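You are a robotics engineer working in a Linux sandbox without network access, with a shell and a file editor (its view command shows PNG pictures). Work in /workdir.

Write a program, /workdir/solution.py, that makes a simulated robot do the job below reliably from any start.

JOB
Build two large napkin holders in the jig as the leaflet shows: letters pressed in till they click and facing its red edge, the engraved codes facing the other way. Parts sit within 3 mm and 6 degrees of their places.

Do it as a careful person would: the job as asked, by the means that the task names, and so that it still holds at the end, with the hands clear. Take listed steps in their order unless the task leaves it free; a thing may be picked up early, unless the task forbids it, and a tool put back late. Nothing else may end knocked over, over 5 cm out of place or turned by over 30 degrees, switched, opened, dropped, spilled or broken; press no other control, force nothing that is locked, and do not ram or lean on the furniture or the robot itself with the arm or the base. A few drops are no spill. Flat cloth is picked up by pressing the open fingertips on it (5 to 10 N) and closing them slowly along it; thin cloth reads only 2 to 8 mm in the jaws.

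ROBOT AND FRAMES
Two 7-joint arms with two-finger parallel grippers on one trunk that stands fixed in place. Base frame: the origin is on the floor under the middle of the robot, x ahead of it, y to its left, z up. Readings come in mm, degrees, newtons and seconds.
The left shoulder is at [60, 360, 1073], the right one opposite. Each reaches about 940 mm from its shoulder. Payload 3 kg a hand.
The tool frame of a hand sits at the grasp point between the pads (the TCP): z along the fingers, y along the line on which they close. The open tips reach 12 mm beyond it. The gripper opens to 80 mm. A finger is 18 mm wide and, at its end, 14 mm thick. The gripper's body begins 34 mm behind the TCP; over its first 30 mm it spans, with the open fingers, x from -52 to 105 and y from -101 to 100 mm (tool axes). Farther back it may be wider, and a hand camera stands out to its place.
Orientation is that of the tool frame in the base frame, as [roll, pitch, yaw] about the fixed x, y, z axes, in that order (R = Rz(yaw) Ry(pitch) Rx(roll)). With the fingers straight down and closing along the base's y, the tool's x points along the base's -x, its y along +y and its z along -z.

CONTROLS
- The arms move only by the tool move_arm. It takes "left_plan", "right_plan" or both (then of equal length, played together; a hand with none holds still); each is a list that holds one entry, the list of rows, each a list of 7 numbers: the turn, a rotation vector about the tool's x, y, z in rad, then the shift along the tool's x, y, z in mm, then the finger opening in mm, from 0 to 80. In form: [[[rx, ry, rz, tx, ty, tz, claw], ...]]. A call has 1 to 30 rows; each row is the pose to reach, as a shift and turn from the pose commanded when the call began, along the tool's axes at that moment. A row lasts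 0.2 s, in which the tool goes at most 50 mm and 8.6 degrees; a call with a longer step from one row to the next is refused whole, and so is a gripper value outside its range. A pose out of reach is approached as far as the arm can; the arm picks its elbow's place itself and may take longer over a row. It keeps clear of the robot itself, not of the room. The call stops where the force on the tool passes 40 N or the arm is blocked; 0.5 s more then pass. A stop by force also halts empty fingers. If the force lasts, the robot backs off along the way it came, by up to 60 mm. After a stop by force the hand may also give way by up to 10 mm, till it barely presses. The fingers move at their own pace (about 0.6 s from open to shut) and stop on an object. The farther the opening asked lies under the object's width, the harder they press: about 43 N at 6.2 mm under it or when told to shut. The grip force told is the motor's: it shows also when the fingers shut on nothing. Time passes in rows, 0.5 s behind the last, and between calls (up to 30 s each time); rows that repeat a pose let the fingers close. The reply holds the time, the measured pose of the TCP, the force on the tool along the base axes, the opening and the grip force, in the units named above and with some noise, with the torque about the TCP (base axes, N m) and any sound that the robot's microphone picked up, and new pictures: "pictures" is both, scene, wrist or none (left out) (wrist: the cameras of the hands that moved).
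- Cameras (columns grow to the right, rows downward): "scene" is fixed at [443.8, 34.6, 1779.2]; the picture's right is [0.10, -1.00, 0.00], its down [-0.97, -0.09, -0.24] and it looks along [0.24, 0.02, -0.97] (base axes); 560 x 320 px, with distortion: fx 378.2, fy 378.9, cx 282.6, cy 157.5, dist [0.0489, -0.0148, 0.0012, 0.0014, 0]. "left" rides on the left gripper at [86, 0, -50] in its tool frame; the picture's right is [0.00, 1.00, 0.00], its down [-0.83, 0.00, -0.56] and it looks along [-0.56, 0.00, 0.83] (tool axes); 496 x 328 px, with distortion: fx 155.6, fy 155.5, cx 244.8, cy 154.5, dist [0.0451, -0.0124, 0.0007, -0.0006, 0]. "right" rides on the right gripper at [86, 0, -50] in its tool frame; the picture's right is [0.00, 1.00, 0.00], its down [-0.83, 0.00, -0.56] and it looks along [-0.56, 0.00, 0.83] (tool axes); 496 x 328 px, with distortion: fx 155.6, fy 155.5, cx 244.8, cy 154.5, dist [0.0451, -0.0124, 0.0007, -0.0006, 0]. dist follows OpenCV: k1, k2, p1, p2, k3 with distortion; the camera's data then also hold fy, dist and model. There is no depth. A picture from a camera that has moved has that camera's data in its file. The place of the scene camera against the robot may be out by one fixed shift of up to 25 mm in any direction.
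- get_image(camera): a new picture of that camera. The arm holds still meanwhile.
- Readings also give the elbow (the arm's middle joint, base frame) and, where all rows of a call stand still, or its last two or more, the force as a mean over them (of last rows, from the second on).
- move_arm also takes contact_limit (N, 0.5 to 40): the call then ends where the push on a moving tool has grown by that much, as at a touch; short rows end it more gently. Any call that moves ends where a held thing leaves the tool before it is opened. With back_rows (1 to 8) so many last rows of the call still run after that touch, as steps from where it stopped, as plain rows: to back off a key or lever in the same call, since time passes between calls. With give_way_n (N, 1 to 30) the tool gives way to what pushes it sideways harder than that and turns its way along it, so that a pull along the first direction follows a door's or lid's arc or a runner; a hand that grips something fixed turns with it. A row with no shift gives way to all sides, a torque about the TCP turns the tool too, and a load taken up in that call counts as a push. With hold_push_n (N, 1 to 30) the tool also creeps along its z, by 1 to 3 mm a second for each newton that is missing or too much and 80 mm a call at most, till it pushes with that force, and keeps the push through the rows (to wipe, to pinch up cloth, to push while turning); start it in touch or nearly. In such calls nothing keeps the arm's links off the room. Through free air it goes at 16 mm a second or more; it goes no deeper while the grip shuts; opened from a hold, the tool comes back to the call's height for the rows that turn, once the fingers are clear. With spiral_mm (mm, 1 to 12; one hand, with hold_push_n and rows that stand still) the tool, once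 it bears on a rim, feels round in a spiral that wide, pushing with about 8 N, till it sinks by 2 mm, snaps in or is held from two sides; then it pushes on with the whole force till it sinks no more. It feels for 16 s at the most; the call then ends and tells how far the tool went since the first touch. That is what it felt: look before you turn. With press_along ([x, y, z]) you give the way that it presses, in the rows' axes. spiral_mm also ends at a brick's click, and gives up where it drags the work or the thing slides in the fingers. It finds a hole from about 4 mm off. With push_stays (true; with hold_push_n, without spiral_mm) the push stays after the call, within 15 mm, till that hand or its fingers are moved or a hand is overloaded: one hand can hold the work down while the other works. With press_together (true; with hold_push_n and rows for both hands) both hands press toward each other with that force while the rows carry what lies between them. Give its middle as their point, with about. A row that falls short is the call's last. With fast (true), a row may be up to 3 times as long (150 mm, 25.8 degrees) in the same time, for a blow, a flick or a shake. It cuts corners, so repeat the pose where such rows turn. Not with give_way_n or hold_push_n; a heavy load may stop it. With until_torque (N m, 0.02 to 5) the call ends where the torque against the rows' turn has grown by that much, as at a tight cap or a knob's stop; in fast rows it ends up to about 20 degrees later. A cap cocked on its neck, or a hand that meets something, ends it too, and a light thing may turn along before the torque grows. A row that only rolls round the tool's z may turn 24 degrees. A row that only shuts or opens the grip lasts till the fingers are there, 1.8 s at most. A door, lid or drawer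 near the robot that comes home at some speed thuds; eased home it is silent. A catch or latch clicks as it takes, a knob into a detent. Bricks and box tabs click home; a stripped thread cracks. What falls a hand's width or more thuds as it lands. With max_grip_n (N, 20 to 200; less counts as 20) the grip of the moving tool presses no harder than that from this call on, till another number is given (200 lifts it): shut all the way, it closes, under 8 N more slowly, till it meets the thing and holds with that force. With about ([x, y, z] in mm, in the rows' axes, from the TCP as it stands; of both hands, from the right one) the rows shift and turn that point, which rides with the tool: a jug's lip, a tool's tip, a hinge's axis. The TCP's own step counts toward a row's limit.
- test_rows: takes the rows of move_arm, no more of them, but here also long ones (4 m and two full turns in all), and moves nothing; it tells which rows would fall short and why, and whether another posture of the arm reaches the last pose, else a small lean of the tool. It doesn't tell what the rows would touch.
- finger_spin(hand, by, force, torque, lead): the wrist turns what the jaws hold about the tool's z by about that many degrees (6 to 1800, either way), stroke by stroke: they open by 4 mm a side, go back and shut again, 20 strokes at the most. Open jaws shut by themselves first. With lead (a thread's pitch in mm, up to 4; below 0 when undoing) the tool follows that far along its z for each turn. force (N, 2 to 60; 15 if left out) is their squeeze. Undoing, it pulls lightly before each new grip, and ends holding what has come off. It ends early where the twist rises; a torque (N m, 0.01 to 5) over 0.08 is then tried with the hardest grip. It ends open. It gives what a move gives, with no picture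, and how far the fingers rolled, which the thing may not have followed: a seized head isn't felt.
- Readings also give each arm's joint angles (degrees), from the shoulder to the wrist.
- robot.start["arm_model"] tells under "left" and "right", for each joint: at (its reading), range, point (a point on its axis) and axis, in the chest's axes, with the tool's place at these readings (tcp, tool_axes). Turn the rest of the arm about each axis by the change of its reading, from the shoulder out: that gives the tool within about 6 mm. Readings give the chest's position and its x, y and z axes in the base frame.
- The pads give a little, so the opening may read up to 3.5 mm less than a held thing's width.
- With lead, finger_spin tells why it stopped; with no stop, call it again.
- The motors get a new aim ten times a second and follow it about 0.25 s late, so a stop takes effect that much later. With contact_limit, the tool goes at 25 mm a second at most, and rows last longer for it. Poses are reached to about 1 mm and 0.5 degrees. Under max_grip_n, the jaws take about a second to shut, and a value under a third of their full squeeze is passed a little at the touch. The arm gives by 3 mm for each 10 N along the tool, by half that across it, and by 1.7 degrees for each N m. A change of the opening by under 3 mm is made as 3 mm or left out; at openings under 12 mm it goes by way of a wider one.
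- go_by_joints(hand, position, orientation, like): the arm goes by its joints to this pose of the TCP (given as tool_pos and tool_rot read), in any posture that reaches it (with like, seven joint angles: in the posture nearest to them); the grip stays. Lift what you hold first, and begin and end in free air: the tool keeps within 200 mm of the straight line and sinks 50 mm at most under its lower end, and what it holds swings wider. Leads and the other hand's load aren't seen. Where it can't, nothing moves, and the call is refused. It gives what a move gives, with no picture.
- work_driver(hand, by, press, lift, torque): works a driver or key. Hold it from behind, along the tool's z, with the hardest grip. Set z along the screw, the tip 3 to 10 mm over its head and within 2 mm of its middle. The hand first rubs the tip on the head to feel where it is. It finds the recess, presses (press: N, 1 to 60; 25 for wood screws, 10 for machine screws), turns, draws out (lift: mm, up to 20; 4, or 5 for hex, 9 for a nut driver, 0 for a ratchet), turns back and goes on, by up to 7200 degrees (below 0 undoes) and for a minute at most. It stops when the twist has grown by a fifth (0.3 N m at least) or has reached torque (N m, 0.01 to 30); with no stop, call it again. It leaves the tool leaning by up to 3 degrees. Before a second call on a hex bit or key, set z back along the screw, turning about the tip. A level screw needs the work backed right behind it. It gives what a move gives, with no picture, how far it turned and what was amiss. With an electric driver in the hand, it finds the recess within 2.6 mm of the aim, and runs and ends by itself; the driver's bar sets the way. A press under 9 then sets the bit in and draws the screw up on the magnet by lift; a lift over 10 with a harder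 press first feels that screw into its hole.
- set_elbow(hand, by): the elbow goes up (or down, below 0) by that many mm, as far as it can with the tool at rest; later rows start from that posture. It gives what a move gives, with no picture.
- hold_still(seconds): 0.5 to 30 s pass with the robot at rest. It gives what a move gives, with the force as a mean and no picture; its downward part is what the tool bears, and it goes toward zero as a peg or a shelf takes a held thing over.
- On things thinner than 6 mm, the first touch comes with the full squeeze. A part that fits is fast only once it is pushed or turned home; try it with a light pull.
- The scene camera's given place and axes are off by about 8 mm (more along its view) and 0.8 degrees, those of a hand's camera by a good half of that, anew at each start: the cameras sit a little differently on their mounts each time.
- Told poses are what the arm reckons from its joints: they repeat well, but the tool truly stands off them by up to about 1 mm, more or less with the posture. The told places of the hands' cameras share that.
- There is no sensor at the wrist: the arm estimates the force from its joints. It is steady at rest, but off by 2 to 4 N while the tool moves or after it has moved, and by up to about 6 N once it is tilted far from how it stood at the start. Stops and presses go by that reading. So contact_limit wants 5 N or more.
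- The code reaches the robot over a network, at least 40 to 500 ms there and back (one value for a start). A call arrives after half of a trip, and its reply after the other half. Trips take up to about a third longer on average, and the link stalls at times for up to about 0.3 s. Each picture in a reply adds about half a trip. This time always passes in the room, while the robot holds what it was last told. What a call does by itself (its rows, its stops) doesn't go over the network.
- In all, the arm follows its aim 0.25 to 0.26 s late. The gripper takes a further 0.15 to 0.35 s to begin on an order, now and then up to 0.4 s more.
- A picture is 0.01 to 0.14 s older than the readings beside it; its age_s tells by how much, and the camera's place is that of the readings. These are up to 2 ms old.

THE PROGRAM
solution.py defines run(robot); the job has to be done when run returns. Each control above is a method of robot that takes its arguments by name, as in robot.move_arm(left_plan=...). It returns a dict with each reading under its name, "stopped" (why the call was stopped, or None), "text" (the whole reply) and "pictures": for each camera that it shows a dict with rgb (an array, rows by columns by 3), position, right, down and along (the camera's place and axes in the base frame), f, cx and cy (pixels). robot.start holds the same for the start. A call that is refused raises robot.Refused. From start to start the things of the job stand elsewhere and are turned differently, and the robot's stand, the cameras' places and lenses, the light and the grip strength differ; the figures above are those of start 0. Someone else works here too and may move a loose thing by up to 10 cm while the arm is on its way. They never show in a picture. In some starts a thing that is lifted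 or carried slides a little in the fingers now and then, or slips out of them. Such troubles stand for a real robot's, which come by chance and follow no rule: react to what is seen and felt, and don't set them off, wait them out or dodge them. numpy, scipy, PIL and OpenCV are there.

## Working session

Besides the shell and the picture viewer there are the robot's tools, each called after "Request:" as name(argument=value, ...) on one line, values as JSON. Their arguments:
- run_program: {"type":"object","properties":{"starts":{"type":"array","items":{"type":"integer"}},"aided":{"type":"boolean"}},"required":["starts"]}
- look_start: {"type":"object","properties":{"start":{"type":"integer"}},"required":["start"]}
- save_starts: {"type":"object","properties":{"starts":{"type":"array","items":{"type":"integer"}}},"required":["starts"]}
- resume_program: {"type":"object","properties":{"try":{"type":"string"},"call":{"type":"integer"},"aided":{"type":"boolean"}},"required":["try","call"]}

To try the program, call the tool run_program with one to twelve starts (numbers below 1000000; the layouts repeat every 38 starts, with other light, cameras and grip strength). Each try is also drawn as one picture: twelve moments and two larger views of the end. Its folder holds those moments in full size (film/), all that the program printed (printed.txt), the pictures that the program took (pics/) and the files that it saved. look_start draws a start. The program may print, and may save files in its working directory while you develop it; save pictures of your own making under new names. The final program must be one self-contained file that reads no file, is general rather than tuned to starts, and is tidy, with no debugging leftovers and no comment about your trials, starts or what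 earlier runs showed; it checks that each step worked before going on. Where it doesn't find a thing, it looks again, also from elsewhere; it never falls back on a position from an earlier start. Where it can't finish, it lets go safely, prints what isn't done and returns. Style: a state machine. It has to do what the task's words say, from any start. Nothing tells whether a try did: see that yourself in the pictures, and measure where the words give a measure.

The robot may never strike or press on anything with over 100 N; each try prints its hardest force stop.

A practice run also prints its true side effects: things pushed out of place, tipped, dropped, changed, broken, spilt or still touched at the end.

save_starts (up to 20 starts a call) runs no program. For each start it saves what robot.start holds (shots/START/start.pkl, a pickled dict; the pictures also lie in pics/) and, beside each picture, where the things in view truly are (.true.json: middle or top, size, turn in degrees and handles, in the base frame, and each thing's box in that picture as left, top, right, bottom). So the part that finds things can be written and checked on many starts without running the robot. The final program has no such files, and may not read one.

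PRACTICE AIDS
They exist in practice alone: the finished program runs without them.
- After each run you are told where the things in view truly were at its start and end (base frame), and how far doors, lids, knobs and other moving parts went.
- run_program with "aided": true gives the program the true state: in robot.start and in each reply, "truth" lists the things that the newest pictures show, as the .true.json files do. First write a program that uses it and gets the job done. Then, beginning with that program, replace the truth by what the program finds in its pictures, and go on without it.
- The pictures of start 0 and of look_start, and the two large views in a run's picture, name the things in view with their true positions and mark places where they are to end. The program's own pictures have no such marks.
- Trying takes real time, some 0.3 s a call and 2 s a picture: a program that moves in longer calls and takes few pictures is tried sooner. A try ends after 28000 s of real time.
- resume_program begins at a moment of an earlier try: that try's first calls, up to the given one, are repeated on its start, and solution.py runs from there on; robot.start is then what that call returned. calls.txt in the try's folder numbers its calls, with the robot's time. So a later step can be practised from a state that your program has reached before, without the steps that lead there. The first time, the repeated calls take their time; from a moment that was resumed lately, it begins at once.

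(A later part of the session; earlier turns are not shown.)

```bash
cd /workdir; cat src/4_kit.py
```

```text
# ---------------------------------------------------------------- a kit and its parts

UPRIGHT = turn('x', 90)         # a plate that stands with its face toward the red edge
TABLE, TABLE_EDGE = -8.0, -280.0                # its w and v in the jig's frame
TRAY_TOP = 12.3                 # the faces of the characters on their rails, in the jig's frame
CALIBRATION_VIEWS = [(105, 200, 0, 20), (150, 110, 0, 20), (55, 110, 0, 20), (105, 120, 0, -5), (105, 130, 0, 45),
                     (105, 120, 45, 10), (105, 120, 90, 0, -15), (105, 120, 90, 0, 15), (105, 120, 135, 0),
                     (135, 110, 180, -10), (75, 110, 180, -10)]
AROUND = np.array(sorted(product(range(-2, 3), repeat=2), key=lambda p: p[0] ** 2 + 1.1 * p[1] ** 2))


class Status(Enum):
    WAITING = auto()            # at its home
    ASTRAY = auto()             # elsewhere, at its pose
    LOST = auto()               # not seen since it was at its pose
    HELD = auto()
    FITTED = auto()
    LEFT = auto()               # given up


def find_jig(arm):
    """The jig's pose, from its red edge."""
    for x, outward, tilt in ((560, 60, 25), (480, 0, 15), (620, 160, 35), (560, -60, 25)):
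        arm.travel(shift(x, outward * arm.sign, 1000) @ AHEAD @ arm.hand(0, tilt))
        view = arm.look()
        score, pose = view.search(RED_EDGE, shift(730, 0, 748) @ AHEAD, 200, range(-12, 13, 3), 0.5)[0]
        fit = Fit(RED_EDGE, [view], pose, FLAT)
        note('jig', score, fit.share)
        if score > 0.5:
            return fit.pose @ shift(0, 46.4)
    raise Failed('the jig was not found')


class Kit:
    """The pocket and the parts on one side, with the arm on that side and the other as its helper."""

    def __init__(self, arm, helper, jig):
        self.arm, self.helper, self.jig = arm, helper, jig
        self.out = -arm.sign
        self.pocket = self.other = self.foot = self.front = self.rear = None
        self.characters = []

    def place(self, outward, v, w):
        return self.jig @ shift(self.out * outward, v, w)

    def calibrate(self):
        """Finds how the arm's camera sits, from views of the two letters and a touch on one of them."""
        arm = self.arm
        trays = {glyph.shape: glyph.tray for glyph in GLYPHS if not glyph.digit}

        def centre_jig(poses):
            self.jig = shift(*np.mean([(pose - self.place(*trays[shape], TRAY_TOP))[:3, 3] for shape, pose in poses], 0)) @ self.jig

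        sightings = []
        for outward, distance, *angles in CALIBRATION_VIEWS:
            arm.travel(arm.over(self.place(outward, -129.5, TRAY_TOP), distance, *angles), 0 if sightings else TRAVEL_HEIGHT)
            view = arm.look()
            matches = {shape: view.search(shape, self.place(*tray, TRAY_TOP), 25 if sightings else 45)[0][1] for shape, tray in trays.items()}
            fits = {shape: Fit(shape, [view], pose, (0.7, 0.7, 10, 10, 10, 5)) for shape, pose in matches.items()}
            seen = [shape for shape in trays if fits[shape].share > 0.6]
            if seen and not sightings:
                centre_jig((shape, matches[shape]) for shape in seen)
            sightings += [(shape, view, fits[shape]) for shape in seen]
        if len(sightings) < 6:
            raise Failed(f'the {arm.side} camera did not see the letters')
        _, poses, _ = calibrate(sightings)
        letter, v = (poses[LETTER_N], 0) if LETTER_N in poses else (poses[LETTER_K], -6)
        arm.grip(0)
        arm.travel(raised(letter, 20) @ arm.pinch(0, v, 0, 3), 0)
        height = arm.touch(letter, v, 3)[2, 3]
        arm.grip(80)
        arm.mount, poses, scatter = calibrate(sightings, height)
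        note('mount', to_vector(arm.mount), scatter, len(sightings))
        if scatter > 0.5:
            raise Failed(f'the views of the {arm.side} camera do not agree')
        centre_jig(poses.items())
        bare = apply(self.jig, [[(self.out * 210, v, TABLE) for v in range(-250, -60, 5)]])
        arm.white = np.median(np.vstack([view.sample(view.rgb, bare)[view.sees(view.project(bare))] for _, view, _ in sightings]), 0)

    def measure_pocket(self):
        arm, self.pocket = self.arm, self.place(POCKET_U, 0, 0)
        views = []
        for distance, *angles in ((150, 0, 30), (130, 90, 10, -10)):
            arm.travel(arm.over(self.pocket @ shift(0, -10), distance, *angles), 860)
            views.append(arm.look())
        top = raised(self.pocket, FENCE_HEIGHT)
        guesses = [top] + [pose for reach in (6, 25) for _, pose in views[0].search(FENCES, top, reach, (-2, 0, 2))[:1]]
        fit = max((Fit(FENCES, views, guess, LYING[:5] + (3,)) for guess in guesses), key=lambda fit: fit.share)
        note('pocket', desc(fit.pose), fit.share, to_vector(inv(top) @ fit.pose))
        if fit.share < 0.65:
            raise Failed(f'the {arm.side} pocket was not found')
        self.pocket = raised(levelled(fit.pose), -FENCE_HEIGHT)
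        self.jig = self.pocket @ shift(-self.out * POCKET_U)

    def list_parts(self, other):
        self.other = other
        self.foot = Foot(self)
        self.front = DrilledPlate(self)
        self.rear = EngravedPlate(self)
        self.characters = [Character(self, glyph) for glyph in GLYPHS]

    def watch(self, height=37.0, tilt=60.0, lean=15.0):
        """The helper's view from the front, of a place that high over the foot."""
        helper = self.helper
        pose = helper.over(self.foot.pose @ shift(-self.out * 20, -25, height), 200, 0, tilt, lean)
        if not helper.turned_up:
            helper.turn_up()
            helper.travel(shift(-50) @ pose)
        helper.move(pose)
        return helper.look()

    def overhead(self):
        """The arm's view from right above the foot, between the plates."""
        arm = self.arm
        self.helper.park()
        arm.travel(arm.over(levelled(self.foot.pose) @ shift(0, -17), 235, 0, 15), 920)
        return arm.look()


class Part:
    """A part of a kit. It waits at `home`, and `pose` is where it was last seen or left.

    It is built in by `find`, `take` and `install`, once the part that it `needs` is fitted."""
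    grip_force, tries_per_grip = 200, 3

    def __init__(self, kit, name, shape, home, needs=None):
        self.kit, self.arm, self.helper, self.out = kit, kit.arm, kit.helper, kit.out
        self.name, self.shape, self.needs = f'{kit.arm.side} {name}', shape, needs
        self.body = np.vstack([shape.points, shape.points - (0, 0, shape.thickness)])
        self.home = self.pose = home
        self.status, self.failures, self.moves = Status.WAITING, 0, 0

    @property
    def due(self):
        """Whether it is the part's turn."""
        return not self.needs or self.needs.status is Status.FITTED

    @property
    def at_home(self):
        return (np.abs(to_vector(inv(self.home) @ self.pose)) < (4, 4, 8, 5, 5, 2.5)).all()

    @property
    def upside(self):
        """From the face's frame to that of the side which lies up at its home, and back."""
        return self.shape.flip if self.home[2, 2] < -0.5 else np.eye(4)

    def accept(self, fit, share):
        """Takes the fit for the part's pose at home, if it is good enough."""
        note('find', self.name, desc(inv(self.pose) @ fit.pose), fit.share, fit.holes)
        if fit.share < share:
            self.status = Status.LOST
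            raise Failed('it is not where it was expected')
        self.pose = fit.pose

    def sight(self, arm, distance, height=TRAVEL_HEIGHT, spread=LYING, **angles):
        """Looks at the part where it lies flat, and fits its shape."""
        upper = levelled(self.pose @ self.upside)
        arm.travel(arm.over(upper, distance, **angles), height)
        view = arm.look()
        return Fit(self.shape, [view], view.search(self.shape, upper, 25, range(-10, 11, 5))[0][1] @ self.upside, spread)

    def back_off(self):
        """Takes the hands out of tight places, after a step has failed."""
        for arm in (self.arm, self.helper):
            if arm.load:
                arm.move(raised(arm.aim, 20))
            elif arm.aim[2, 3] < TRAVEL_HEIGHT + 50:
                arm.move(arm.aim @ shift(0, 0, -25))

    # ------------------------------------------------------------ once it has gone astray

    def recheck(self):
        """Looks for the part in those of its places that a search cannot make out."""

    def signs(self, pose, views):
        """How much the views speak for the part's back being where the pose has it."""
        return 0.0

    def classify(self):
        """Notes whether the part, as it was found, needs no moving."""
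        self.home = min(self.homes(), key=lambda home: gap(home, self.pose)[1])
        self.status = Status.WAITING if self.at_home else Status.ASTRAY

    def homes(self):
        """The poses in which the part can wait."""
        return [self.home]

    def site(self, u, v, angle=None):
        """The frame of a grip, which closes along its x: at that angle to u, or else on the faces."""
        return shift(u, v, -self.shape.thickness / 2) @ (turn('y', 90) if angle is None else turn('z', angle))

    def entries(self):
        """Poses in which the arm may bring the part to its seat, with a cost for each."""
        return []

    def remaining(self, poses):
        """A cost of what is left to do once the part is let go in these orientations."""
        costs = [np.where(poses[:, 2, 2] < -0.94, 85.0, np.inf)]
        for home in self.homes():
            slant = np.degrees(np.arccos(np.clip(poses[:, :3, 2] @ home[:3, 2], -1, 1)))
            falls_back = slant < 82 - np.degrees(np.arctan(self.shape.thickness / 2 / self.shape.half.min()))
            askew = 3 - (poses[:, :3, :3] * home[:3, :3]).sum((1, 2))
            costs.append(np.where(falls_back, 30 + (slant / 25) ** 2 + askew, np.inf))
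        return np.min(costs, 0)


class Foot(Part):
    def __init__(self, kit):
        super().__init__(kit, 'foot', FOOT, kit.place(315, -200.5, 14.6))

    @property
    def seat(self):
        return raised(self.kit.pocket, FOOT_THICKNESS)

    def tipped(self, tilt):
        """The foot in its pocket, with its far edge raised."""
        return self.kit.pocket @ shift(0, -FOOT_WIDTH / 2) @ turn('x', tilt) @ shift(0, FOOT_WIDTH / 2, FOOT_THICKNESS)

    def find(self):
        self.helper.park()
        self.accept(self.sight(self.arm, 170, yaw=180, tilt=0), 0.45)

    def take(self):
        """Pushes the foot a little away from the rack behind it, and grips it across its width."""
        arm = self.arm
        arm.grip(0)
        start, end = (by_corner(levelled(self.pose) @ shift(0, v, -6) @ arm.hand(180, 10), 1) for v in (34, 22))
        arm.travel(start, 0)
        arm.move(end, step=3)
        arm.move(raised(start, 25))
        arm.grip(80)
        self.pose = self.pose @ shift(0, -8)
        self.accept(self.sight(arm, 170, 0, yaw=180, tilt=0), 0.45)
        gripped = levelled(self.pose) @ shift(0, -7)
        arm.travel(by_corner(gripped @ shift(self.out * 10, 0, -6) @ arm.hand(90, 3, 20), 1))
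        arm.seize(self, gripped, FOOT_WIDTH)
        arm.move(shift(-15, 0, 30) @ arm.aim)

    def measure_hold(self):
        arm = self.arm
        fit = Fit(FOOT, [arm.look()], arm.pose @ arm.held, FREE, 10)
        note('held', desc(inv(arm.pose @ arm.held) @ fit.pose), fit.share)
        arm.held = inv(arm.pose) @ fit.pose

    def install(self):
        """Lays the foot between the fences. Where the reach asks for a tilt, it is slid against the near ones."""
        arm, pocket = self.arm, self.kit.pocket

        def pose_at(tilt, u=0.0, v=0.0, w=0.0):
            return pocket @ shift(u, v, w) @ inv(pocket) @ self.tipped(tilt) @ inv(arm.held)

        self.measure_hold()
        tilt = arm.least_tilt(lambda t: pose_at(t, 0, 2), 1)
        behind = 2.5 if tilt > 7 else 0.0
        if gap(arm.aim, pose_at(tilt))[0] > 80:
            arm.move(*[placed(arm.aim, self.kit.place(70, v, 45)[:3, 3]) for v in (-200, -65)])
        arm.travel(pose_at(tilt, 0, behind, 25), 0)
        self.measure_hold()
        for u, v in 1.2 * AROUND[:9] + (0, behind):
            arm.settle(pose_at(tilt, u, v, 9), 0.5)
            height = (arm.lean(pose_at(tilt, u, v, -2)) - pose_at(tilt))[2, 3]
            note('down', tilt, u, v, height, arm.force)
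            if height < (4.4 if behind else 2.5):
                break
        else:
            raise Failed('it did not go between the fences')
        arm.lean(pose_at(tilt, u, v, height))
        if behind:
            arm.lean(pose_at(tilt, u, -2, height), 1)
            arm.lean(placed(arm.aim, arm.pose[:3, 3]))
        arm.release(FOOT_WIDTH + 6, Status.LOST)
        arm.move(raised(arm.aim, 30))
        arm.grip(80)
        self.pose = self.seat
        self.accept(self.sight(arm, 140, 0, FREE, tilt=25), 0.45)
        if not self.seated(self.pose):
            raise Failed('it does not lie flat in its pocket')
        self.status = Status.FITTED

    def measure_seat(self):
        """Looks again where the foot lies, past the plate that stands in its front slots."""
        fit = Fit(FOOT, [self.kit.overhead()], self.pose, LYING, 4, lambda points, _: points[:, 1] > -12)
        note('foot', to_vector(inv(self.pose) @ fit.pose), to_vector(inv(self.seat) @ fit.pose), fit.share)
        if fit.share > 0.5 and self.seated(fit.pose):
            self.pose = fit.pose

    def seated(self, pose):
        error = to_vector(inv(self.seat) @ pose)
        return np.abs(error[:3]).max() < 2.5 and np.abs(error[3:]).max() < 3

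    def classify(self):
        super().classify()
        if self.seated(self.pose):
            self.status = Status.FITTED

    def sites(self):
        """Where the part can be gripped: the grip's frame, the width there and a cost."""
        return ([(self.site(u, 0, 90), FOOT_WIDTH, abs(u) / 10) for u in (0, -20, 20, -45, 45)]
                + [(self.site(0, v), FOOT_THICKNESS, 5) for v in (-20, 20)])

    def entries(self):
        return [(self.tipped(tilt), tilt / 4) for tilt in (1, 8, 15, 22)]
```

```bash
cd /workdir; cat src/5_plates.py
```

```text
# ---------------------------------------------------------------- the plates

BASE = shift(0, SHOULDER, -THICKNESS / 2)       # the line on which a plate stands


def above_foot(points, _):
    return points[:, 1] > SHOULDER + 4


def between_pads(held):
    """The nearest pose in the hand at which a plate lies flat between the pads."""
    side = np.sign(held[1, 2])
    pose = aligned(held, 2, np.array([0, side, 0]))
    pose[1, 3] = side * THICKNESS / 2
    return pose


class Plate(Part):
    """A plate, whose face is the side that ends toward the red edge. Its slots are at `slot_v`.

    From the block on the helper's side, the helper lifts it by a tab and hands it to the arm."""

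    def __init__(self, kit, name, shape, slot_v):
        self.block, self.slot_v = kit.other.place(315, 22.5, 51.3), slot_v
        super().__init__(kit, name, shape, self.block, kit.foot)

    @property
    def seat(self):
        return levelled(self.kit.foot.pose) @ shift(0, self.slot_v - THICKNESS / 2, -SHOULDER) @ UPRIGHT

    def stands(self, view):
        """Whether the view from above shows the plate in its slots. If so, its pose is noted."""
        fits = [Fit(self.shape, [view], self.leaning(self.seat, lean), (1.5, 0.7, 1, 3, 3, 1.5), 6, above_foot, ()) for lean in (-4, 0, 4)]
        fit = max(fits, key=lambda fit: fit.share)
        u, v, w = apply(inv(self.seat) @ fit.pose, (0, PLATE_TOP, 0)) - (0, PLATE_TOP, 0)
        note('stands', self.name, u, v, w, fit.share)
        if fit.share < 0.5 or abs(u) > 7 or not -12 < v < 7:
            return False
        self.pose = self.leaning(self.seat, np.degrees(w / (PLATE_TOP - SHOULDER)))
        return True

    def lean(self, pose):
        """How far the plate's top leans toward the red edge."""
        return to_vector(inv(self.seat) @ pose)[0]

    def leaning(self, pose, degrees):
        return pose @ BASE @ turn('x', degrees - self.lean(pose)) @ inv(BASE)

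    def by_top(self, depth, outward=48.0):
        """The arm's pose with its fingers astride the plate's top."""
        return shift(self.out * outward, PLATE_TOP - depth, -THICKNESS / 2) @ inv(UPRIGHT) @ self.arm.hand(90, 0, 35)

    def find(self):
        self.arm.park()
        self.accept(self.sight(self.helper, 140, tilt=25), 0.45)

    def take(self):
        giver, plate = self.helper, levelled(self.pose)

        def pose_at(tilt, clear=-0.8):
            return by_corner(plate @ shift(-self.out * SLOT_U, SHOULDER - clear, -9) @ giver.hand(0, tilt), 1)

        tilt = giver.least_tilt(pose_at)
        self.arm.grip(30)
        self.arm.travel(self.meeting() @ self.by_top(12) @ shift(0, 0, -110))
        giver.grip(TAB_WIDTH + 11)
        giver.travel(pose_at(tilt, 7), 880)
        giver.settle(pose_at(tilt, 4), 0.6)
        giver.lean(pose_at(tilt))
        giver.seize(self, plate, TAB_WIDTH)
        giver.move(raised(giver.aim, 20))

    def meeting(self):
        """The plate's pose as it changes hands."""
        return self.kit.place(45, -55, 145) @ UPRIGHT

    def measure_hold(self, holder, viewer):
        fit = self.fit(viewer.look(), holder.pose @ holder.held)
        note('held', desc(inv(holder.pose @ holder.held) @ fit.pose), fit.share, fit.holes)
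        holder.held = inv(holder.pose) @ fit.pose

    def hand_over(self):
        arm, giver = self.arm, self.helper
        self.measure_hold(giver, giver)
        if not giver.turned_up:
            giver.rise(890)
            giver.swing(self.kit.other.place(120, -75, 165), up=True)
        giver.travel(self.meeting() @ inv(giver.held), 885)
        self.measure_hold(giver, giver)
        plate = giver.pose @ giver.held
        arm.move(plate @ self.by_top(12) @ shift(0, 0, -30))
        arm.move(plate @ self.by_top(12), step=15)
        arm.seize(self, plate, THICKNESS)
        giver.release(40, Status.HELD)
        giver.move(giver.aim @ shift(0, 0, -70))
        self.measure_hold(arm, giver)
        arm.held = between_pads(arm.held)

    def tipped(self, tilt):
        """The plate in its slots, with its top tipped toward the robot."""
        tabs = shift(0, TAB_END, -THICKNESS / 2)
        return self.seat @ tabs @ turn('x', tilt) @ inv(tabs)

    def hover(self, height, across=0.0, behind=0.0, tilt=None):
        """The arm's pose with the held plate that high over its slots, tipped as far as the arm's reach asks for."""
        def pose_at(t):
            return self.seat @ shift(across, height, -behind) @ inv(self.seat) @ self.tipped(t) @ inv(self.arm.held)

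        return pose_at(self.arm.least_tilt(pose_at, 0, LONGEST_STRETCH - 3) if tilt is None else tilt)

    def install(self):
        arm = self.arm
        if self.helper.load is self:
            self.hand_over()
        self.line_up()
        for across, behind in (1.6, 1.3) * AROUND[:21 if self.failures else 9]:
            seat = self.hover(0, across, behind)
            arm.move(raised(seat, 15))
            arm.settle(raised(seat, 13), 0.5, apply(arm.held, (0, TAB_END, 0)))
            height = (arm.lean(raised(seat, 3.5), 2.5) - seat)[2, 3]
            if height < 5.5:
                height = (arm.lean(raised(seat, -3), 2.5) - seat)[2, 3]
            note('insert', across, behind, desc(inv(self.seat) @ arm.pose @ arm.held), arm.force)
            if -2.2 < height < 3.5:
                break
        else:
            raise Failed('its tabs did not find their slots')
        arm.lean(raised(seat, height))
        arm.release(14, Status.ASTRAY)
        arm.move(self.in_reach(self.hover(height, across, behind, 0)), step=3)
        arm.move(arm.aim @ shift(0, 0, -50))
        if not self.stands(self.kit.overhead()):
            raise Failed('it does not stand in its slots')
        self.status = Status.FITTED

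    def in_reach(self, pose):
        """The pose, with the fingers tipped away from the robot as far as the arm's reach asks for."""
        def pose_at(tilt):
            return placed(turn('y', -tilt) @ pose, pose[:3, 3])

        return pose_at(self.arm.least_tilt(pose_at, 0, LONGEST_STRETCH - 3))

    def straighten(self):
        """Sets the standing plate upright between the nearly shut fingers."""
        arm = self.arm
        astride = self.in_reach(self.leaning(self.pose, 0) @ self.by_top(0, 58))
        arm.grip(30)
        arm.travel(astride @ shift(0, 0, -40), 930)
        arm.settle(astride, 0.5)
        for opening in (20, 13, 8.5, 8.5, 30):
            arm.grip(opening)
        arm.move(astride @ shift(0, 0, -50))

    def recheck(self):
        if gap(self.pose, self.seat)[0] < 160 and self.stands(self.kit.overhead()):
            self.status = Status.FITTED

    def sites(self):
        return ([(self.site(u, TAB_END + 3, 0), TAB_WIDTH, 0) for u in (-SLOT_U, SLOT_U)]
                + [(self.site(u, v), THICKNESS, 2) for u, v in ((-48, 46), (0, 46), (48, 46), (-65, 5), (65, 5), (0, -38))])

    def entries(self):
        return [(self.tipped(tilt), tilt / 2) for tilt in (0, 4, 8)]


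class DrilledPlate(Plate):
    """The front plate. While a character is pressed in, the helper backs it at the v of `backstop`."""

    def __init__(self, kit):
        super().__init__(kit, 'drilled plate', DRILLED, -SLOT_V)
        self.backstop, self.backed = THICKNESS / 2 - SLOT_V + 0.5, False

    def fit(self, view, guess):
        return Fit(DRILLED, [view], view.match_holes(DRILLED.holes, guess, 15, FREE), FREE, 2.5)

    def line_up(self):
        """Brings the plate over its slots, where the helper sees it together with the foot."""
        arm, foot = self.arm, self.kit.foot.pose
        arm.move(self.hover(70))
        view = self.kit.watch()
        seen = Fit(FOOT, [view], view.search(FOOT, foot, 8)[0][1], (0.4, 0.4, 1, 5, 5, 3))
        arm.move(self.hover(16))
        fit = self.fit(self.helper.look(), arm.pose @ arm.held)
        note('plate', desc(inv(arm.pose @ arm.held) @ fit.pose), fit.share, fit.holes, 'foot', desc(inv(foot) @ seen.pose), seen.share)
        error = to_vector(inv(arm.pose @ arm.held) @ shift(*(foot - seen.pose)[:3, 3]) @ fit.pose)
        arm.held = arm.held @ from_vector(error * (0, 0, 1, 1, 1, 0))

    def open_holes(self):
        return DRILLED.holes[[hole for c in self.kit.characters if c.status is not Status.FITTED for hole in c.glyph.holes]]

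    def see(self, view, leans=(-2, 0.5, 3), behind=0.0):
        """The standing plate as this view of the arm's camera shows it, sought at these leans."""
        holes = self.open_holes()
        height = 0.4 if len(holes) > 4 and not behind else 0.02
        spread = (1, 0.7, 1, 2, 2, 2) if len(holes) == len(DRILLED.holes) else (1, 0.5, 0.15, 1.5, height, 1.5)
        fits = []
        for lean in leans:
            guess = self.leaning(self.pose @ shift(0, 0, -behind), lean)
            guess = Fit(DRILLED, [view], guess, (1, 0.02, 0.02, 1, 0.02, 1), 10, above_foot, holes[:0]).pose
            fits.append(Fit(DRILLED, [view], guess, spread, 4, above_foot, holes))
        fit = max(fits, key=lambda fit: fit.share + fit.holes / 10)
        note('plate', to_vector(inv(self.kit.pocket @ shift(0, -SLOT_V - THICKNESS / 2, FOOT_THICKNESS - SHOULDER) @ UPRIGHT) @ fit.pose), fit.holes, fit.share)
        return fit.pose

    def backing(self):
        """The helper's pose with its open fingers astride the plate's inner top corner, the rear one against the plate."""
        pocket = self.kit.pocket
        u = apply(inv(pocket), self.pose[:3, 3])[0]
        corner = pocket @ shift(u - self.out * 67, self.backstop, FOOT_THICKNESS - SHOULDER + 46.5)
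        return corner @ turn('xz', (42, -self.out * 67)) @ turn('xz', (180, 90)) @ shift(0, self.out * 4.9, -12)

    def way_in(self):
        """The helper's poses from where it stands by up to the plate."""
        backing = self.backing()
        return shift(0, self.out * 120, 90) @ backing, shift(0, self.out * 25, 45) @ backing, backing @ shift(0, 0, -20)

    def stand_by(self):
        helper, standby = self.helper, self.way_in()[0]
        if gap(helper.aim, standby)[0] > 20:
            park((self.arm, helper))
            helper.grip(28)
            helper.repose(helper.staging, standby, WRIST_INWARD)
            helper.move(at_height(standby, 980), standby)

    def back(self):
        """Sets the helper's fingers astride the plate, so that it stands upright and can be pushed on."""
        helper, self.backed = self.helper, True
        first, before = len(self.open_holes()) == len(DRILLED.holes), self.lean(self.pose)
        helper.move(*self.way_in()[1:])
        helper.move(self.backing(), step=5)
        helper.grip(13)
        for _ in range(2):
            self.pose = self.see(self.arm.look(), (-1, 1.5))
            lean = self.lean(self.pose)
            if not first and -1.2 < lean < max(1.3, before + 0.7):
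                break
            self.backstop += 1.65 * np.clip(lean - 0.3, -2, 2.5) if abs(lean) > 0.7 else -1.0
            helper.move(self.backing(), step=1)
            if lean > 0.7:
                break

    def free(self):
        if self.backed:
            self.helper.grip(28)
            self.helper.move(*self.way_in()[::-1])
            self.backed = False


class EngravedPlate(Plate):
    """The rear plate. It waits upright in a rack, with its code toward the robot."""

    def __init__(self, kit):
        super().__init__(kit, 'engraved plate', ENGRAVED, SLOT_V)
        self.home = self.pose = kit.place(315, -110.5 - THICKNESS / 2, 56) @ UPRIGHT @ ENGRAVED.flip
        self.needs = kit.front

    def fit(self, view, guess):
        return Fit(SHADED, [view], guess, FREE, 10)

    def fit_in_rack(self):
        arm, views = self.arm, []
        for outward, tilt in ((25, 35), (-25, 25)):
            place = self.home @ ENGRAVED.flip @ inv(UPRIGHT) @ shift(self.out * outward, 0, 10)
            arm.travel(arm.over(place, 180, 0, tilt), 0 if views else TRAVEL_HEIGHT)
            views.append(arm.look())
        return Fit(SHADED, views, self.home, FREE, 10)

    def find(self):
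        park((self.arm, self.helper))
        self.kit.foot.measure_seat()
        if self.home is self.block:
            return super().find()
        self.accept(self.fit_in_rack(), 0.4)

    def take(self):
        """Lifts the plate out of its rack and turns its code away."""
        if self.home is self.block:
            return super().take()
        arm, grasp = self.arm, self.pose @ self.by_top(8)
        arm.grip(30)
        arm.rise(980)
        arm.repose(raised(grasp, 140)[:3, 3], grasp, WRIST_ROUND)
        arm.move(grasp @ shift(0, 0, -40))
        arm.settle(grasp, 0.5)
        arm.seize(self, self.pose, THICKNESS)
        arm.held = inv(self.by_top(8))
        arm.move(raised(arm.aim, 30), step=10)
        arm.move(raised(arm.aim, 35))
        arm.by_steps([self.kit.place(300, -130, 212) @ arm.hand(180 + 90 * way, 0, -35 * way) for way in (1, 0, -1)], WRIST_LEANING)
        arm.move(self.hover(130, self.out * 170))

    def line_up(self):
        """Shows the plate to the helper over the one in front, to see whether it has slid, and lowers it behind that."""
        arm = self.arm
        if apply(inv(self.seat), arm.aim[:3, 3])[2] > 30:
            arm.move(self.hover(130, 0, -75))
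        arm.move(self.hover(130))
        view = self.kit.watch(175, 88, 0)
        fit = max((Fit(SHADED, [view], arm.pose @ arm.held @ turn('z', roll), (0.5, 0.5, 5, 5, 5, 1), 10) for roll in (0, -7, 7)), key=lambda fit: fit.share)
        error = to_vector(inv(arm.pose @ arm.held) @ fit.pose) * (0, 0, 1, 1, 1, 0)
        note('rear', desc(inv(arm.pose @ arm.held) @ fit.pose), fit.share)
        if fit.share > 0.5 and (np.abs(error[2:5]) > (1.8, 2, 3)).any():
            arm.held = arm.held @ from_vector(error)

    def recheck(self):
        """Unless the plate has dropped back into its rack, the block becomes its home."""
        super().recheck()
        if self.status is Status.ASTRAY and self.home is not self.block:
            fit = self.fit_in_rack()
            note('rack', desc(inv(self.home) @ fit.pose), fit.share)
            if fit.share > 0.45 and gap(self.home, fit.pose)[0] < 15:
                self.pose, self.status = fit.pose, Status.WAITING
            else:
                self.home = self.block

    def signs(self, pose, views):
        """The code shows as a rough patch."""
        patch = apply(pose, [[(u, v, -THICKNESS) for u in range(-24, 25, 3)] for v in range(-30, 16, 3)])
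        lights = [view.sample(view.light, patch) for view in views if view.facing(self.shape, pose) < -0.3]
        return sum(np.median(np.abs(np.diff(light))) / (light.mean() + 0.01) - 0.04 for light in lights)
```

```bash
cd /workdir; cat src/6_chars.py src/8_job.py
```

```text
# ---------------------------------------------------------------- the characters

@dataclass(frozen=True)
class Glyph:
    """`tray` is its place as (outward, v) in the jig's frame, `seat` its place on the plate and
    `holes` numbers its two holes, the upper one first. `pinch` is the grip for Arm.pinch and
    `width` its width.

    There is no room for a finger between two characters. So one that goes in `beside` the one
    before it is pinched just under its face, hung in its holes, with its top and its right side
    ahead by the angles `askew`, and then pressed home with a fingertip.

    One that lies too near the standing plate for the hand is first `moved` along its rails."""
    name: str
    shape: Shape
    tray: tuple
    seat: tuple
    holes: tuple
    pinch: tuple
    width: float
    askew: tuple
    beside: bool
    moved: tuple = ()

    @property
    def digit(self):
        return self.pinch[3] < 0

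    @property
    def pins(self):
        """Where the pins stand on the back."""
        return DRILLED.holes[list(self.holes)] - (*self.seat, THICKNESS)


GLYPHS = (
    Glyph('first 8', DIGIT_8, (105, -197.5), (-23.12, -20.84), (4, 5), (0, 8.8, 4.6, -28), 19.25, (0.5, 0), False),
    Glyph('5', DIGIT_5, (157, -197.5), (-0.73, -20.9), (6, 7), (-0.5, 12.6, 1.9, -24), 18.8, (1.5, 3.5), True),
    Glyph('last 8', DIGIT_8, (53, -197.5), (21.9, -20.84), (8, 9), (0, 7.7, 3.3, -28), 19.25, (1, 3), True),
    Glyph('K', LETTER_K, (141, -129.5), (-20.32, 24.74), (0, 1), (-3.95, -6.4, 4.5, 9), 26.7, (1, 0), False),
    Glyph('N', LETTER_N, (69, -129.5), (19.27, 24.47), (2, 3), (0, -2, 2.4, 7), 38.55, (1.5, 1.5), True, (8.2, -11.5)),
)
TRIES = (                       # offsets at which the pins are tried on the holes
    (0, 0.2), (0, -1.0), (0, 1.4), (0, -2.2), (0, 2.6), (0, -3.4), (1.2, 0.2), (-1.2, 0.2))
WIGGLE = (1, 1, 1, -1, -1, -1, 1, 1, -1, -1, 0)
LIGHT_GRIP = 20


class Character(Part):
    grip_force, tries_per_grip = LIGHT_GRIP, 1

    def __init__(self, kit, glyph):
        self.glyph, self.plate = glyph, kit.front
        self.rails = kit.place(*glyph.tray, TRAY_TOP)
        self.pin = shift(*glyph.pins[0] - (0, 0, PIN_LENGTH / 2))
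        self.gripped = None
        super().__init__(kit, glyph.name, glyph.shape, self.rails @ shift(*glyph.moved), kit.front)
        self.body = np.vstack([self.body, glyph.pins - (0, 0, PIN_LENGTH)])
        if glyph.moved:
            self.pose, self.status = self.rails, Status.ASTRAY

    @property
    def seat(self):
        return self.plate.pose @ shift(*self.glyph.seat, THICKNESS)

    @property
    def due(self):
        before = self.kit.characters[GLYPHS.index(self.glyph) - 1]
        return super().due and (not self.glyph.beside or before.status in (Status.FITTED, Status.LEFT))

    def turning_place(self):
        return self.kit.place(100, -150, 62)

    def find(self):
        arm, shape = self.arm, self.shape
        self.plate.stand_by()
        pinch = arm.pinch(*self.glyph.pinch)
        camera = apply(pinch, arm.camera[:3, 3])
        arm.grip(0)
        place, views = self.home, []
        for spot in ((0, 32, 62), (0, 75, 62)) if self.glyph.digit else ((0, 0, 125), (0, 45, 115)):
            arm.travel(place @ shift(*(spot - camera)) @ pinch, 0 if views or arm.aim[2, 3] < 870 else 870)
            views.append(arm.look())
            if len(views) == 1:
                guesses = [place] + [pose for _, pose in views[0].search(shape, place, 12, range(-24, 25, 6), 2.0)[:2]]
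                place = max((Fit(shape, views, guess, FLAT) for guess in guesses), key=lambda fit: fit.share).pose
        self.accept(Fit(shape, views, place, LYING[:5] + (2,)), 0.6)
        if gap(self.home, self.pose)[0] > 7 or gap(self.home, self.pose)[1] > 10:
            self.status = Status.ASTRAY
            raise Failed('it does not lie on its rails')

    def take(self):
        """Feels the height of the face, and pinches the character from its rails."""
        arm, glyph = self.arm, self.glyph
        _, v, _, tilt = glyph.pinch
        pinch = arm.pinch(*glyph.pinch)
        place = arm.touch(levelled(self.pose), 0 if glyph.digit else v, tilt)
        arm.grip(glyph.width + (17 if self.shape is LETTER_K else 11))
        arm.move(raised(place, 8) @ pinch)
        arm.settle(place @ pinch, (0.35, 0.35, 0.2))
        arm.grip(glyph.width - 0.55)
        error = to_vector(pinch @ inv(arm.pose) @ place)
        note('grip', error)
        arm.seize(self, place, glyph.width)
        arm.held = self.gripped = inv(pinch) @ shift(0, *error[4:])
        arm.move(raised(arm.aim, 30), step=15)

    def measure_hold(self, view):
        """Checks that the character is still near where it was gripped, and notes where it is."""
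        arm = self.arm
        pose = arm.pose @ self.gripped
        if self.glyph.digit:
            pin = pose @ self.pin @ turn('x', -90)
            quality, seen = view.search(PIN, pin, 5, (0,), 5.0)[0]
            error = to_vector(inv(pose) @ seen @ inv(pin) @ pose)
            good, held = quality > 0.4 and np.abs(error).max() < 1.3, shift(error[3], 0, error[5])
        else:
            fit = Fit(self.shape, [view], pose, FLAT, 10)
            quality, error = fit.share, to_vector(inv(pose) @ fit.pose)
            slid = np.abs(error).max() > 1.3
            good, held = quality > (0.6 if slid else 0.3) and np.abs(error).max() < 6, from_vector(error * (0, 0, slid, 1, slid, 0))
        note('in hand', error[2:], quality, arm.opening)
        if not good:
            raise Failed('it has slid in the fingers')
        arm.held = self.gripped @ held

    def presented(self, w, u=0.0, v=0.0, roll=0.0, tuck=0.0):
        """The arm's pose with the held character's face that far from the plate at its upper pin."""
        pitch, yaw = self.glyph.askew
        plate = self.plate.leaning(self.plate.pose, min(self.plate.lean(self.plate.pose), 1.0))
        place = placed(plate, apply(self.seat, (u, v, w - THICKNESS))) @ turn('z', roll)
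        return place @ self.pin @ turn('xy', (tuck - pitch, yaw)) @ inv(self.pin) @ inv(self.arm.held)

    def install(self):
        """Takes the held character to the plate and presses it in till it clicks."""
        arm, plate = self.arm, self.plate
        arm.swing(self.turning_place(), up=True)
        arm.move(self.presented(70))
        plate.pose = plate.see(arm.look())
        arm.move(self.presented(50))
        plate.back()
        clicks = arm.clicks
        for u, v in TRIES:
            arm.move(self.presented(30), step=8)
            view = arm.look()
            self.measure_hold(view)
            plate.pose = plate.see(view, (-0.5, 1.5))
            arm.grip(0, LIGHT_GRIP if self.glyph.beside else 200)
            arm.settle(self.presented(12.5, u, v), 0.3)
            note('before', u, v, truths(arm)[-1:])
            rest = arm.force
            arm.lean(self.presented(8.5, u, v), 1)
            if not self.glyph.beside:
                self.push(lambda w: self.presented(w, u, v), 6.5, rest, 26)
            elif self.hang(u, v, rest):
                self.press_home(rest)
                break
            if arm.clicks > clicks:
                arm.release(self.glyph.width + 9, Status.FITTED)
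                break
            arm.move(self.presented(14, u, v), step=3)
        else:
            raise Failed('its pins did not find their holes')
        if arm.clicks == clicks:
            raise Failed('it did not click')
        self.pose, self.status = self.seat, Status.FITTED
        self.back_off()

    def hang(self, u, v, rest):
        """Pushes the held character lightly, and wiggles it where it sticks. True if it is then deep
        enough to stay in its holes. A digit is also tipped till its lower pin is as deep as the upper."""
        arm, digit, w, wiggled = self.arm, self.glyph.digit, 6.0, False
        for _ in range(4):
            arm.lean(self.presented(w, u, v), 1)
            force = (rest - arm.force)[0]
            plate = self.plate.see(arm.look(), (-2, 0), 0.5)
            depth = apply(inv(plate) @ arm.pose @ arm.held, (*self.pin[:2, 3], 0))[2]
            note('hang', w, 'force', force, 'kin', apply(inv(self.plate.pose) @ arm.pose @ arm.held, (*self.pin[:2, 3], 0))[2], 'depth', depth)
            if depth < 7.2 or force > 4 and (wiggled or not 7.6 < depth < (8.5 if digit else 9.5)):
                break
            if force > 4:
                wiggled = arm.play([self.presented(w, u, v, way * (1.5 if digit else 0.8)) for way in WIGGLE])
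            else:
                w -= min(depth - 6, 2.5)
        if digit and depth < 7.6:
            arm.play([self.presented(w - 0.5, u, v, way, min(k / 2, 3)) for k, way in enumerate(WIGGLE)])
            if globals().get('TUCKLOOK'): note('tuck', (rest - arm.force)[0], arm.look().idx)
        return depth < (7.6 if digit else 8.2)

    def press_home(self, rest):
        """Lets go of the hung character and at once presses on it with the right fingertip."""
        arm, digit = self.arm, self.glyph.digit
        opening, clicks = self.glyph.width + 4.5, arm.clicks
        tips = shift(2, 2.5 * digit, -THICKNESS) @ turn('y', 4) @ arm.pinch(-opening / 2 - 13, 0, 0, -33 if digit else 5)

        def pose_at(w, u=0.0):
            return self.seat @ shift(u, 0, w) @ tips

        back = self.drawn_back(12, (9 if digit else -9, 0, 12))
        arm.unload(Status.LOST)
        arm.play([arm.aim, *line(arm.aim, back, 3), back, *line(back, pose_at(12)), pose_at(12), pose_at(7), pose_at(5.5)], opening)
        self.push(pose_at, 4, rest, 24)
        for way in (1, -1):
            if arm.clicks == clicks:
                arm.lean(pose_at(9), 3)
                arm.lean(pose_at(3.5), 2)
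                arm.lean(pose_at(3.5, way), 1)
                self.push(lambda w: pose_at(w, way), 2, rest, 25)

    def push(self, pose_at, start, rest, limit):
        """Goes toward the plate step by step, till a click or that force, and back.
        Meanwhile the helper comes forward as far as the push bends it back, which keeps the plate upright."""
        arm, helper, clicks = self.arm, self.helper, self.arm.clicks
        backing, sag, ahead = helper.aim, helper.pose - helper.aim, self.kit.jig[:3, 1]
        trace = []  # note
        for w in np.arange(start, -14, -1.5):
            bent = np.clip((helper.pose - helper.aim - sag)[:3, 3] @ ahead, 0, 5)
            moved = arm.play_with(helper, [pose_at(w)] * 3, [shift(*-bent * ahead) @ backing] * 3)
            trace.append('%.0f' % (rest - arm.force)[0])  # note
            if not moved or arm.clicks > clicks or (rest - arm.force)[0] > limit:
                break
        note('push', *trace, 'w', w, 'click' * (arm.clicks > clicks), arm.stopped or '', 'bent %.1f' % bent)
        if globals().get('PUSHLOOK'): note('pushed', [(t['centre'], t['yaw'], t['tilt']) for t in arm.look().truth if 'drilled' in t['name'] and abs(t['centre'][1] - self.plate.pose[1, 3]) < 30], self.plate.pose[:3, 3].round(1))
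        arm.play_with(helper, line(arm.aim, pose_at(5.5), 0.01 + gap(arm.aim, pose_at(5.5))[0] / 5, 90), line(helper.aim, backing, 0.01 + gap(helper.aim, backing)[0] / 5, 90))

    def drawn_back(self, w, point=(0, 0, 0)):
        """The arm's pose, moved away from the plate till that point of the tool is at least that far from it."""
        plate, aim = self.plate.pose, self.arm.aim
        return shift(*plate[:3, 2] * max(w - apply(inv(plate) @ aim, point)[2], 0)) @ aim

    def back_off(self):
        """Takes both hands away from the plate and turns the arm's hand down again."""
        arm = self.arm
        if not arm.turned_up:
            return super().back_off()
        arm.move(self.drawn_back(28), step=3)
        arm.move(self.drawn_back(55))
        self.plate.free()
        arm.move(self.drawn_back(80))
        note('end', truths(arm))
        arm.swing(self.turning_place(), up=False)

    def signs(self, pose, views):
        """The pins are redder than the places that mirror them."""
        pins = np.array([pin + (u, v, -w) for pin in self.glyph.pins for u, v in oval(0, 0, 0.6, 0.6)[::3] for w in (1.5, 2.5, 3.5)])
        total = 0.0
        for view in views:
            if self.shape is DIGIT_8 and view.facing(self.shape, pose) < 0.25:
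                red, _, light = view.hues()
                here, mirror = view.sample(np.clip(red, 0, 0.3) * np.clip(light / 0.15 - 1, 0, 1), apply(pose, [pins, pins * (-1, 1, 1)]))
                total += (here.mean() - mirror.mean() - 0.025) / 4
        return total

    def sites(self):
        """A digit can be gripped across any way, a letter only along or across its strokes."""
        found = [(self.site(0, 0), THICKNESS, 8)]
        angles = dict.fromkeys(range(0, 180, 15) if self.glyph.digit else (75, 105), 8 if self.shape is DIGIT_8 else 14)
        for angle, cost in {**angles, 0: 6 if self.shape is LETTER_K else 2, 90: 0}.items():
            turned = apply(turn('z', -angle), self.shape.points)
            across = turned[np.abs(turned[:, 1]) < 9, 0]
            u, v, _ = apply(turn('z', angle), ((across.max() + across.min()) / 2, 0, 0))
            found.append((self.site(u, v, angle), np.ptp(across), cost))
        return found

    def remaining(self, poses):
        """A character can also be stood on its side."""
        slant, askew = np.degrees(np.arcsin(np.clip(np.abs(poses[:, 2, [2, 1]]), 0, 1))).T
        return np.where((slant < 9) & (askew < 13), 53 + slant / 2 + askew / 3, super().remaining(poses))


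# ---------------------------------------------------------------- the job

class State(Enum):
    SURVEY = auto()             # find the jig, the cameras' mounts and the pockets
    CHOOSE = auto()             # decide which part is next
    SEARCH = auto()             # look for a part that has gone astray
    RESTOCK = auto()            # move it toward its home
    FIND = auto()               # look at the part at its home
    TAKE = auto()
    INSTALL = auto()
    RECOVER = auto()            # get clear after a step has failed
    INSPECT = auto()            # see that the plates stand upright
    FINISH = auto()
    DONE = auto()


MOST_FAILURES, MOST_MOVES = 12, 20              # for one part


class Job:
    def __init__(self, robot):
        self.robot = robot
        self.arms = [Arm(robot, 'left'), Arm(robot, 'right')]
        self.kits, self.parts, self.faults = [], [], []
        self.part = self.failed_in = None
        self.failures = 0

    def run(self, state=State.SURVEY):
        while state is not State.DONE:
            checkpoint(self, state)  # note
            try:
                state = getattr(self, state.name.lower())()
            except (Failed, self.robot.Refused) as trouble:
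                note('FAILED', state.name, self.part.name if self.part else '', trouble)
                print(f'{state.name.lower()} ({self.part.name if self.part else "the job"}): {trouble}')
                state = self.after_failure(state)
        self.report()

    def after_failure(self, state):
        self.failed_in = state
        if state is State.FINISH:
            return State.DONE
        if self.part:
            self.part.failures += 1
            return State.RECOVER if self.part.failures < MOST_FAILURES + 4 else State.FINISH
        self.failures += 1
        return state if self.failures < 3 else State.FINISH

    def survey(self):
        park(self.arms)
        for arm in self.arms:
            arm.grip(80)
        jig = find_jig(self.arms[0])
        self.kits = left, right = [Kit(*arms, jig) for arms in (self.arms, self.arms[::-1])]
        for kit in self.kits:
            kit.helper.park()
            kit.calibrate()
            kit.measure_pocket()
        left.list_parts(right)
        right.list_parts(left)
        self.parts = [left.foot, right.foot, left.front, right.front, *left.characters, *right.characters, left.rear, right.rear]
        return State.CHOOSE

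    def choose(self):
        """Parts that have gone astray come first. One that keeps failing waits till the others have made room."""
        astray = [part for part in self.parts if part.status is Status.ASTRAY]
        ready = [part for part in self.parts if part.status is Status.WAITING and part.due]
        self.part = min(astray + ready, key=lambda part: part.failures // 5, default=None)
        return State.SEARCH if self.part in astray else State.FIND if self.part else State.INSPECT

    def others(self):
        """The parts whose places are known."""
        return [part for part in self.parts if part.status in (Status.WAITING, Status.FITTED)]

    def search(self):
        part = self.part
        park(self.arms)
        part.recheck()
        if part.status is Status.ASTRAY:
            Search(part, self.kits, self.others()).run()
            part.classify()
        if part.status is Status.ASTRAY and part.moves >= MOST_MOVES:
            part.status = Status.LEFT
        return State.RESTOCK if part.status is Status.ASTRAY else State.CHOOSE

    def restock(self):
        self.part.moves += 1
        Restock(self.part, self.kits, self.others()).run()
        return State.INSTALL if self.part.status is Status.HELD else State.SEARCH

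    def find(self):
        self.part.find()
        return State.TAKE

    def take(self):
        self.part.take()
        return State.INSTALL

    def install(self):
        self.part.install()
        return State.CHOOSE

    def recover(self):
        part = self.part
        part.back_off()
        again = self.failed_in is State.INSTALL and part.failures % part.tries_per_grip and part.failures < MOST_FAILURES
        for arm in self.arms:
            if arm.load and again:
                return State.INSTALL
            if arm.load:
                Restock(part, self.kits, self.others()).put_aside(arm)
        if part.failures >= MOST_FAILURES and part.status is not Status.FITTED:
            part.status = Status.LEFT
        park(self.arms)
        return State.CHOOSE

    def inspect(self):
        for kit in self.kits:
            plates = [plate for plate in (kit.front, kit.rear) if plate.status is Status.FITTED]
            for attempt in range(3 if plates else 0):
                view = kit.overhead()
                self.faults += [f'the {plate.name} is not seen in its slots' for plate in plates if not plate.stands(view)]
                plates = [plate for plate in plates if abs(plate.lean(plate.pose)) > (2.4 if attempt else 1.6)]
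                if not plates:
                    break
                for plate in plates:
                    if attempt < 2:
                        plate.straighten()
                    else:
                        self.faults.append(f'the {plate.name} leans')
        return State.FINISH

    def finish(self):
        park(self.arms)
        return State.DONE

    def report(self):
        faults = [f'the {part.name} is not fitted' for part in self.parts if part.status is not Status.FITTED] + self.faults
        if not self.parts:
            faults.append('nothing was built')
        print('Not done: ' + '; '.join(faults) if faults else 'Both napkin holders are built.')


def run(robot):
    Job(robot).run()
```

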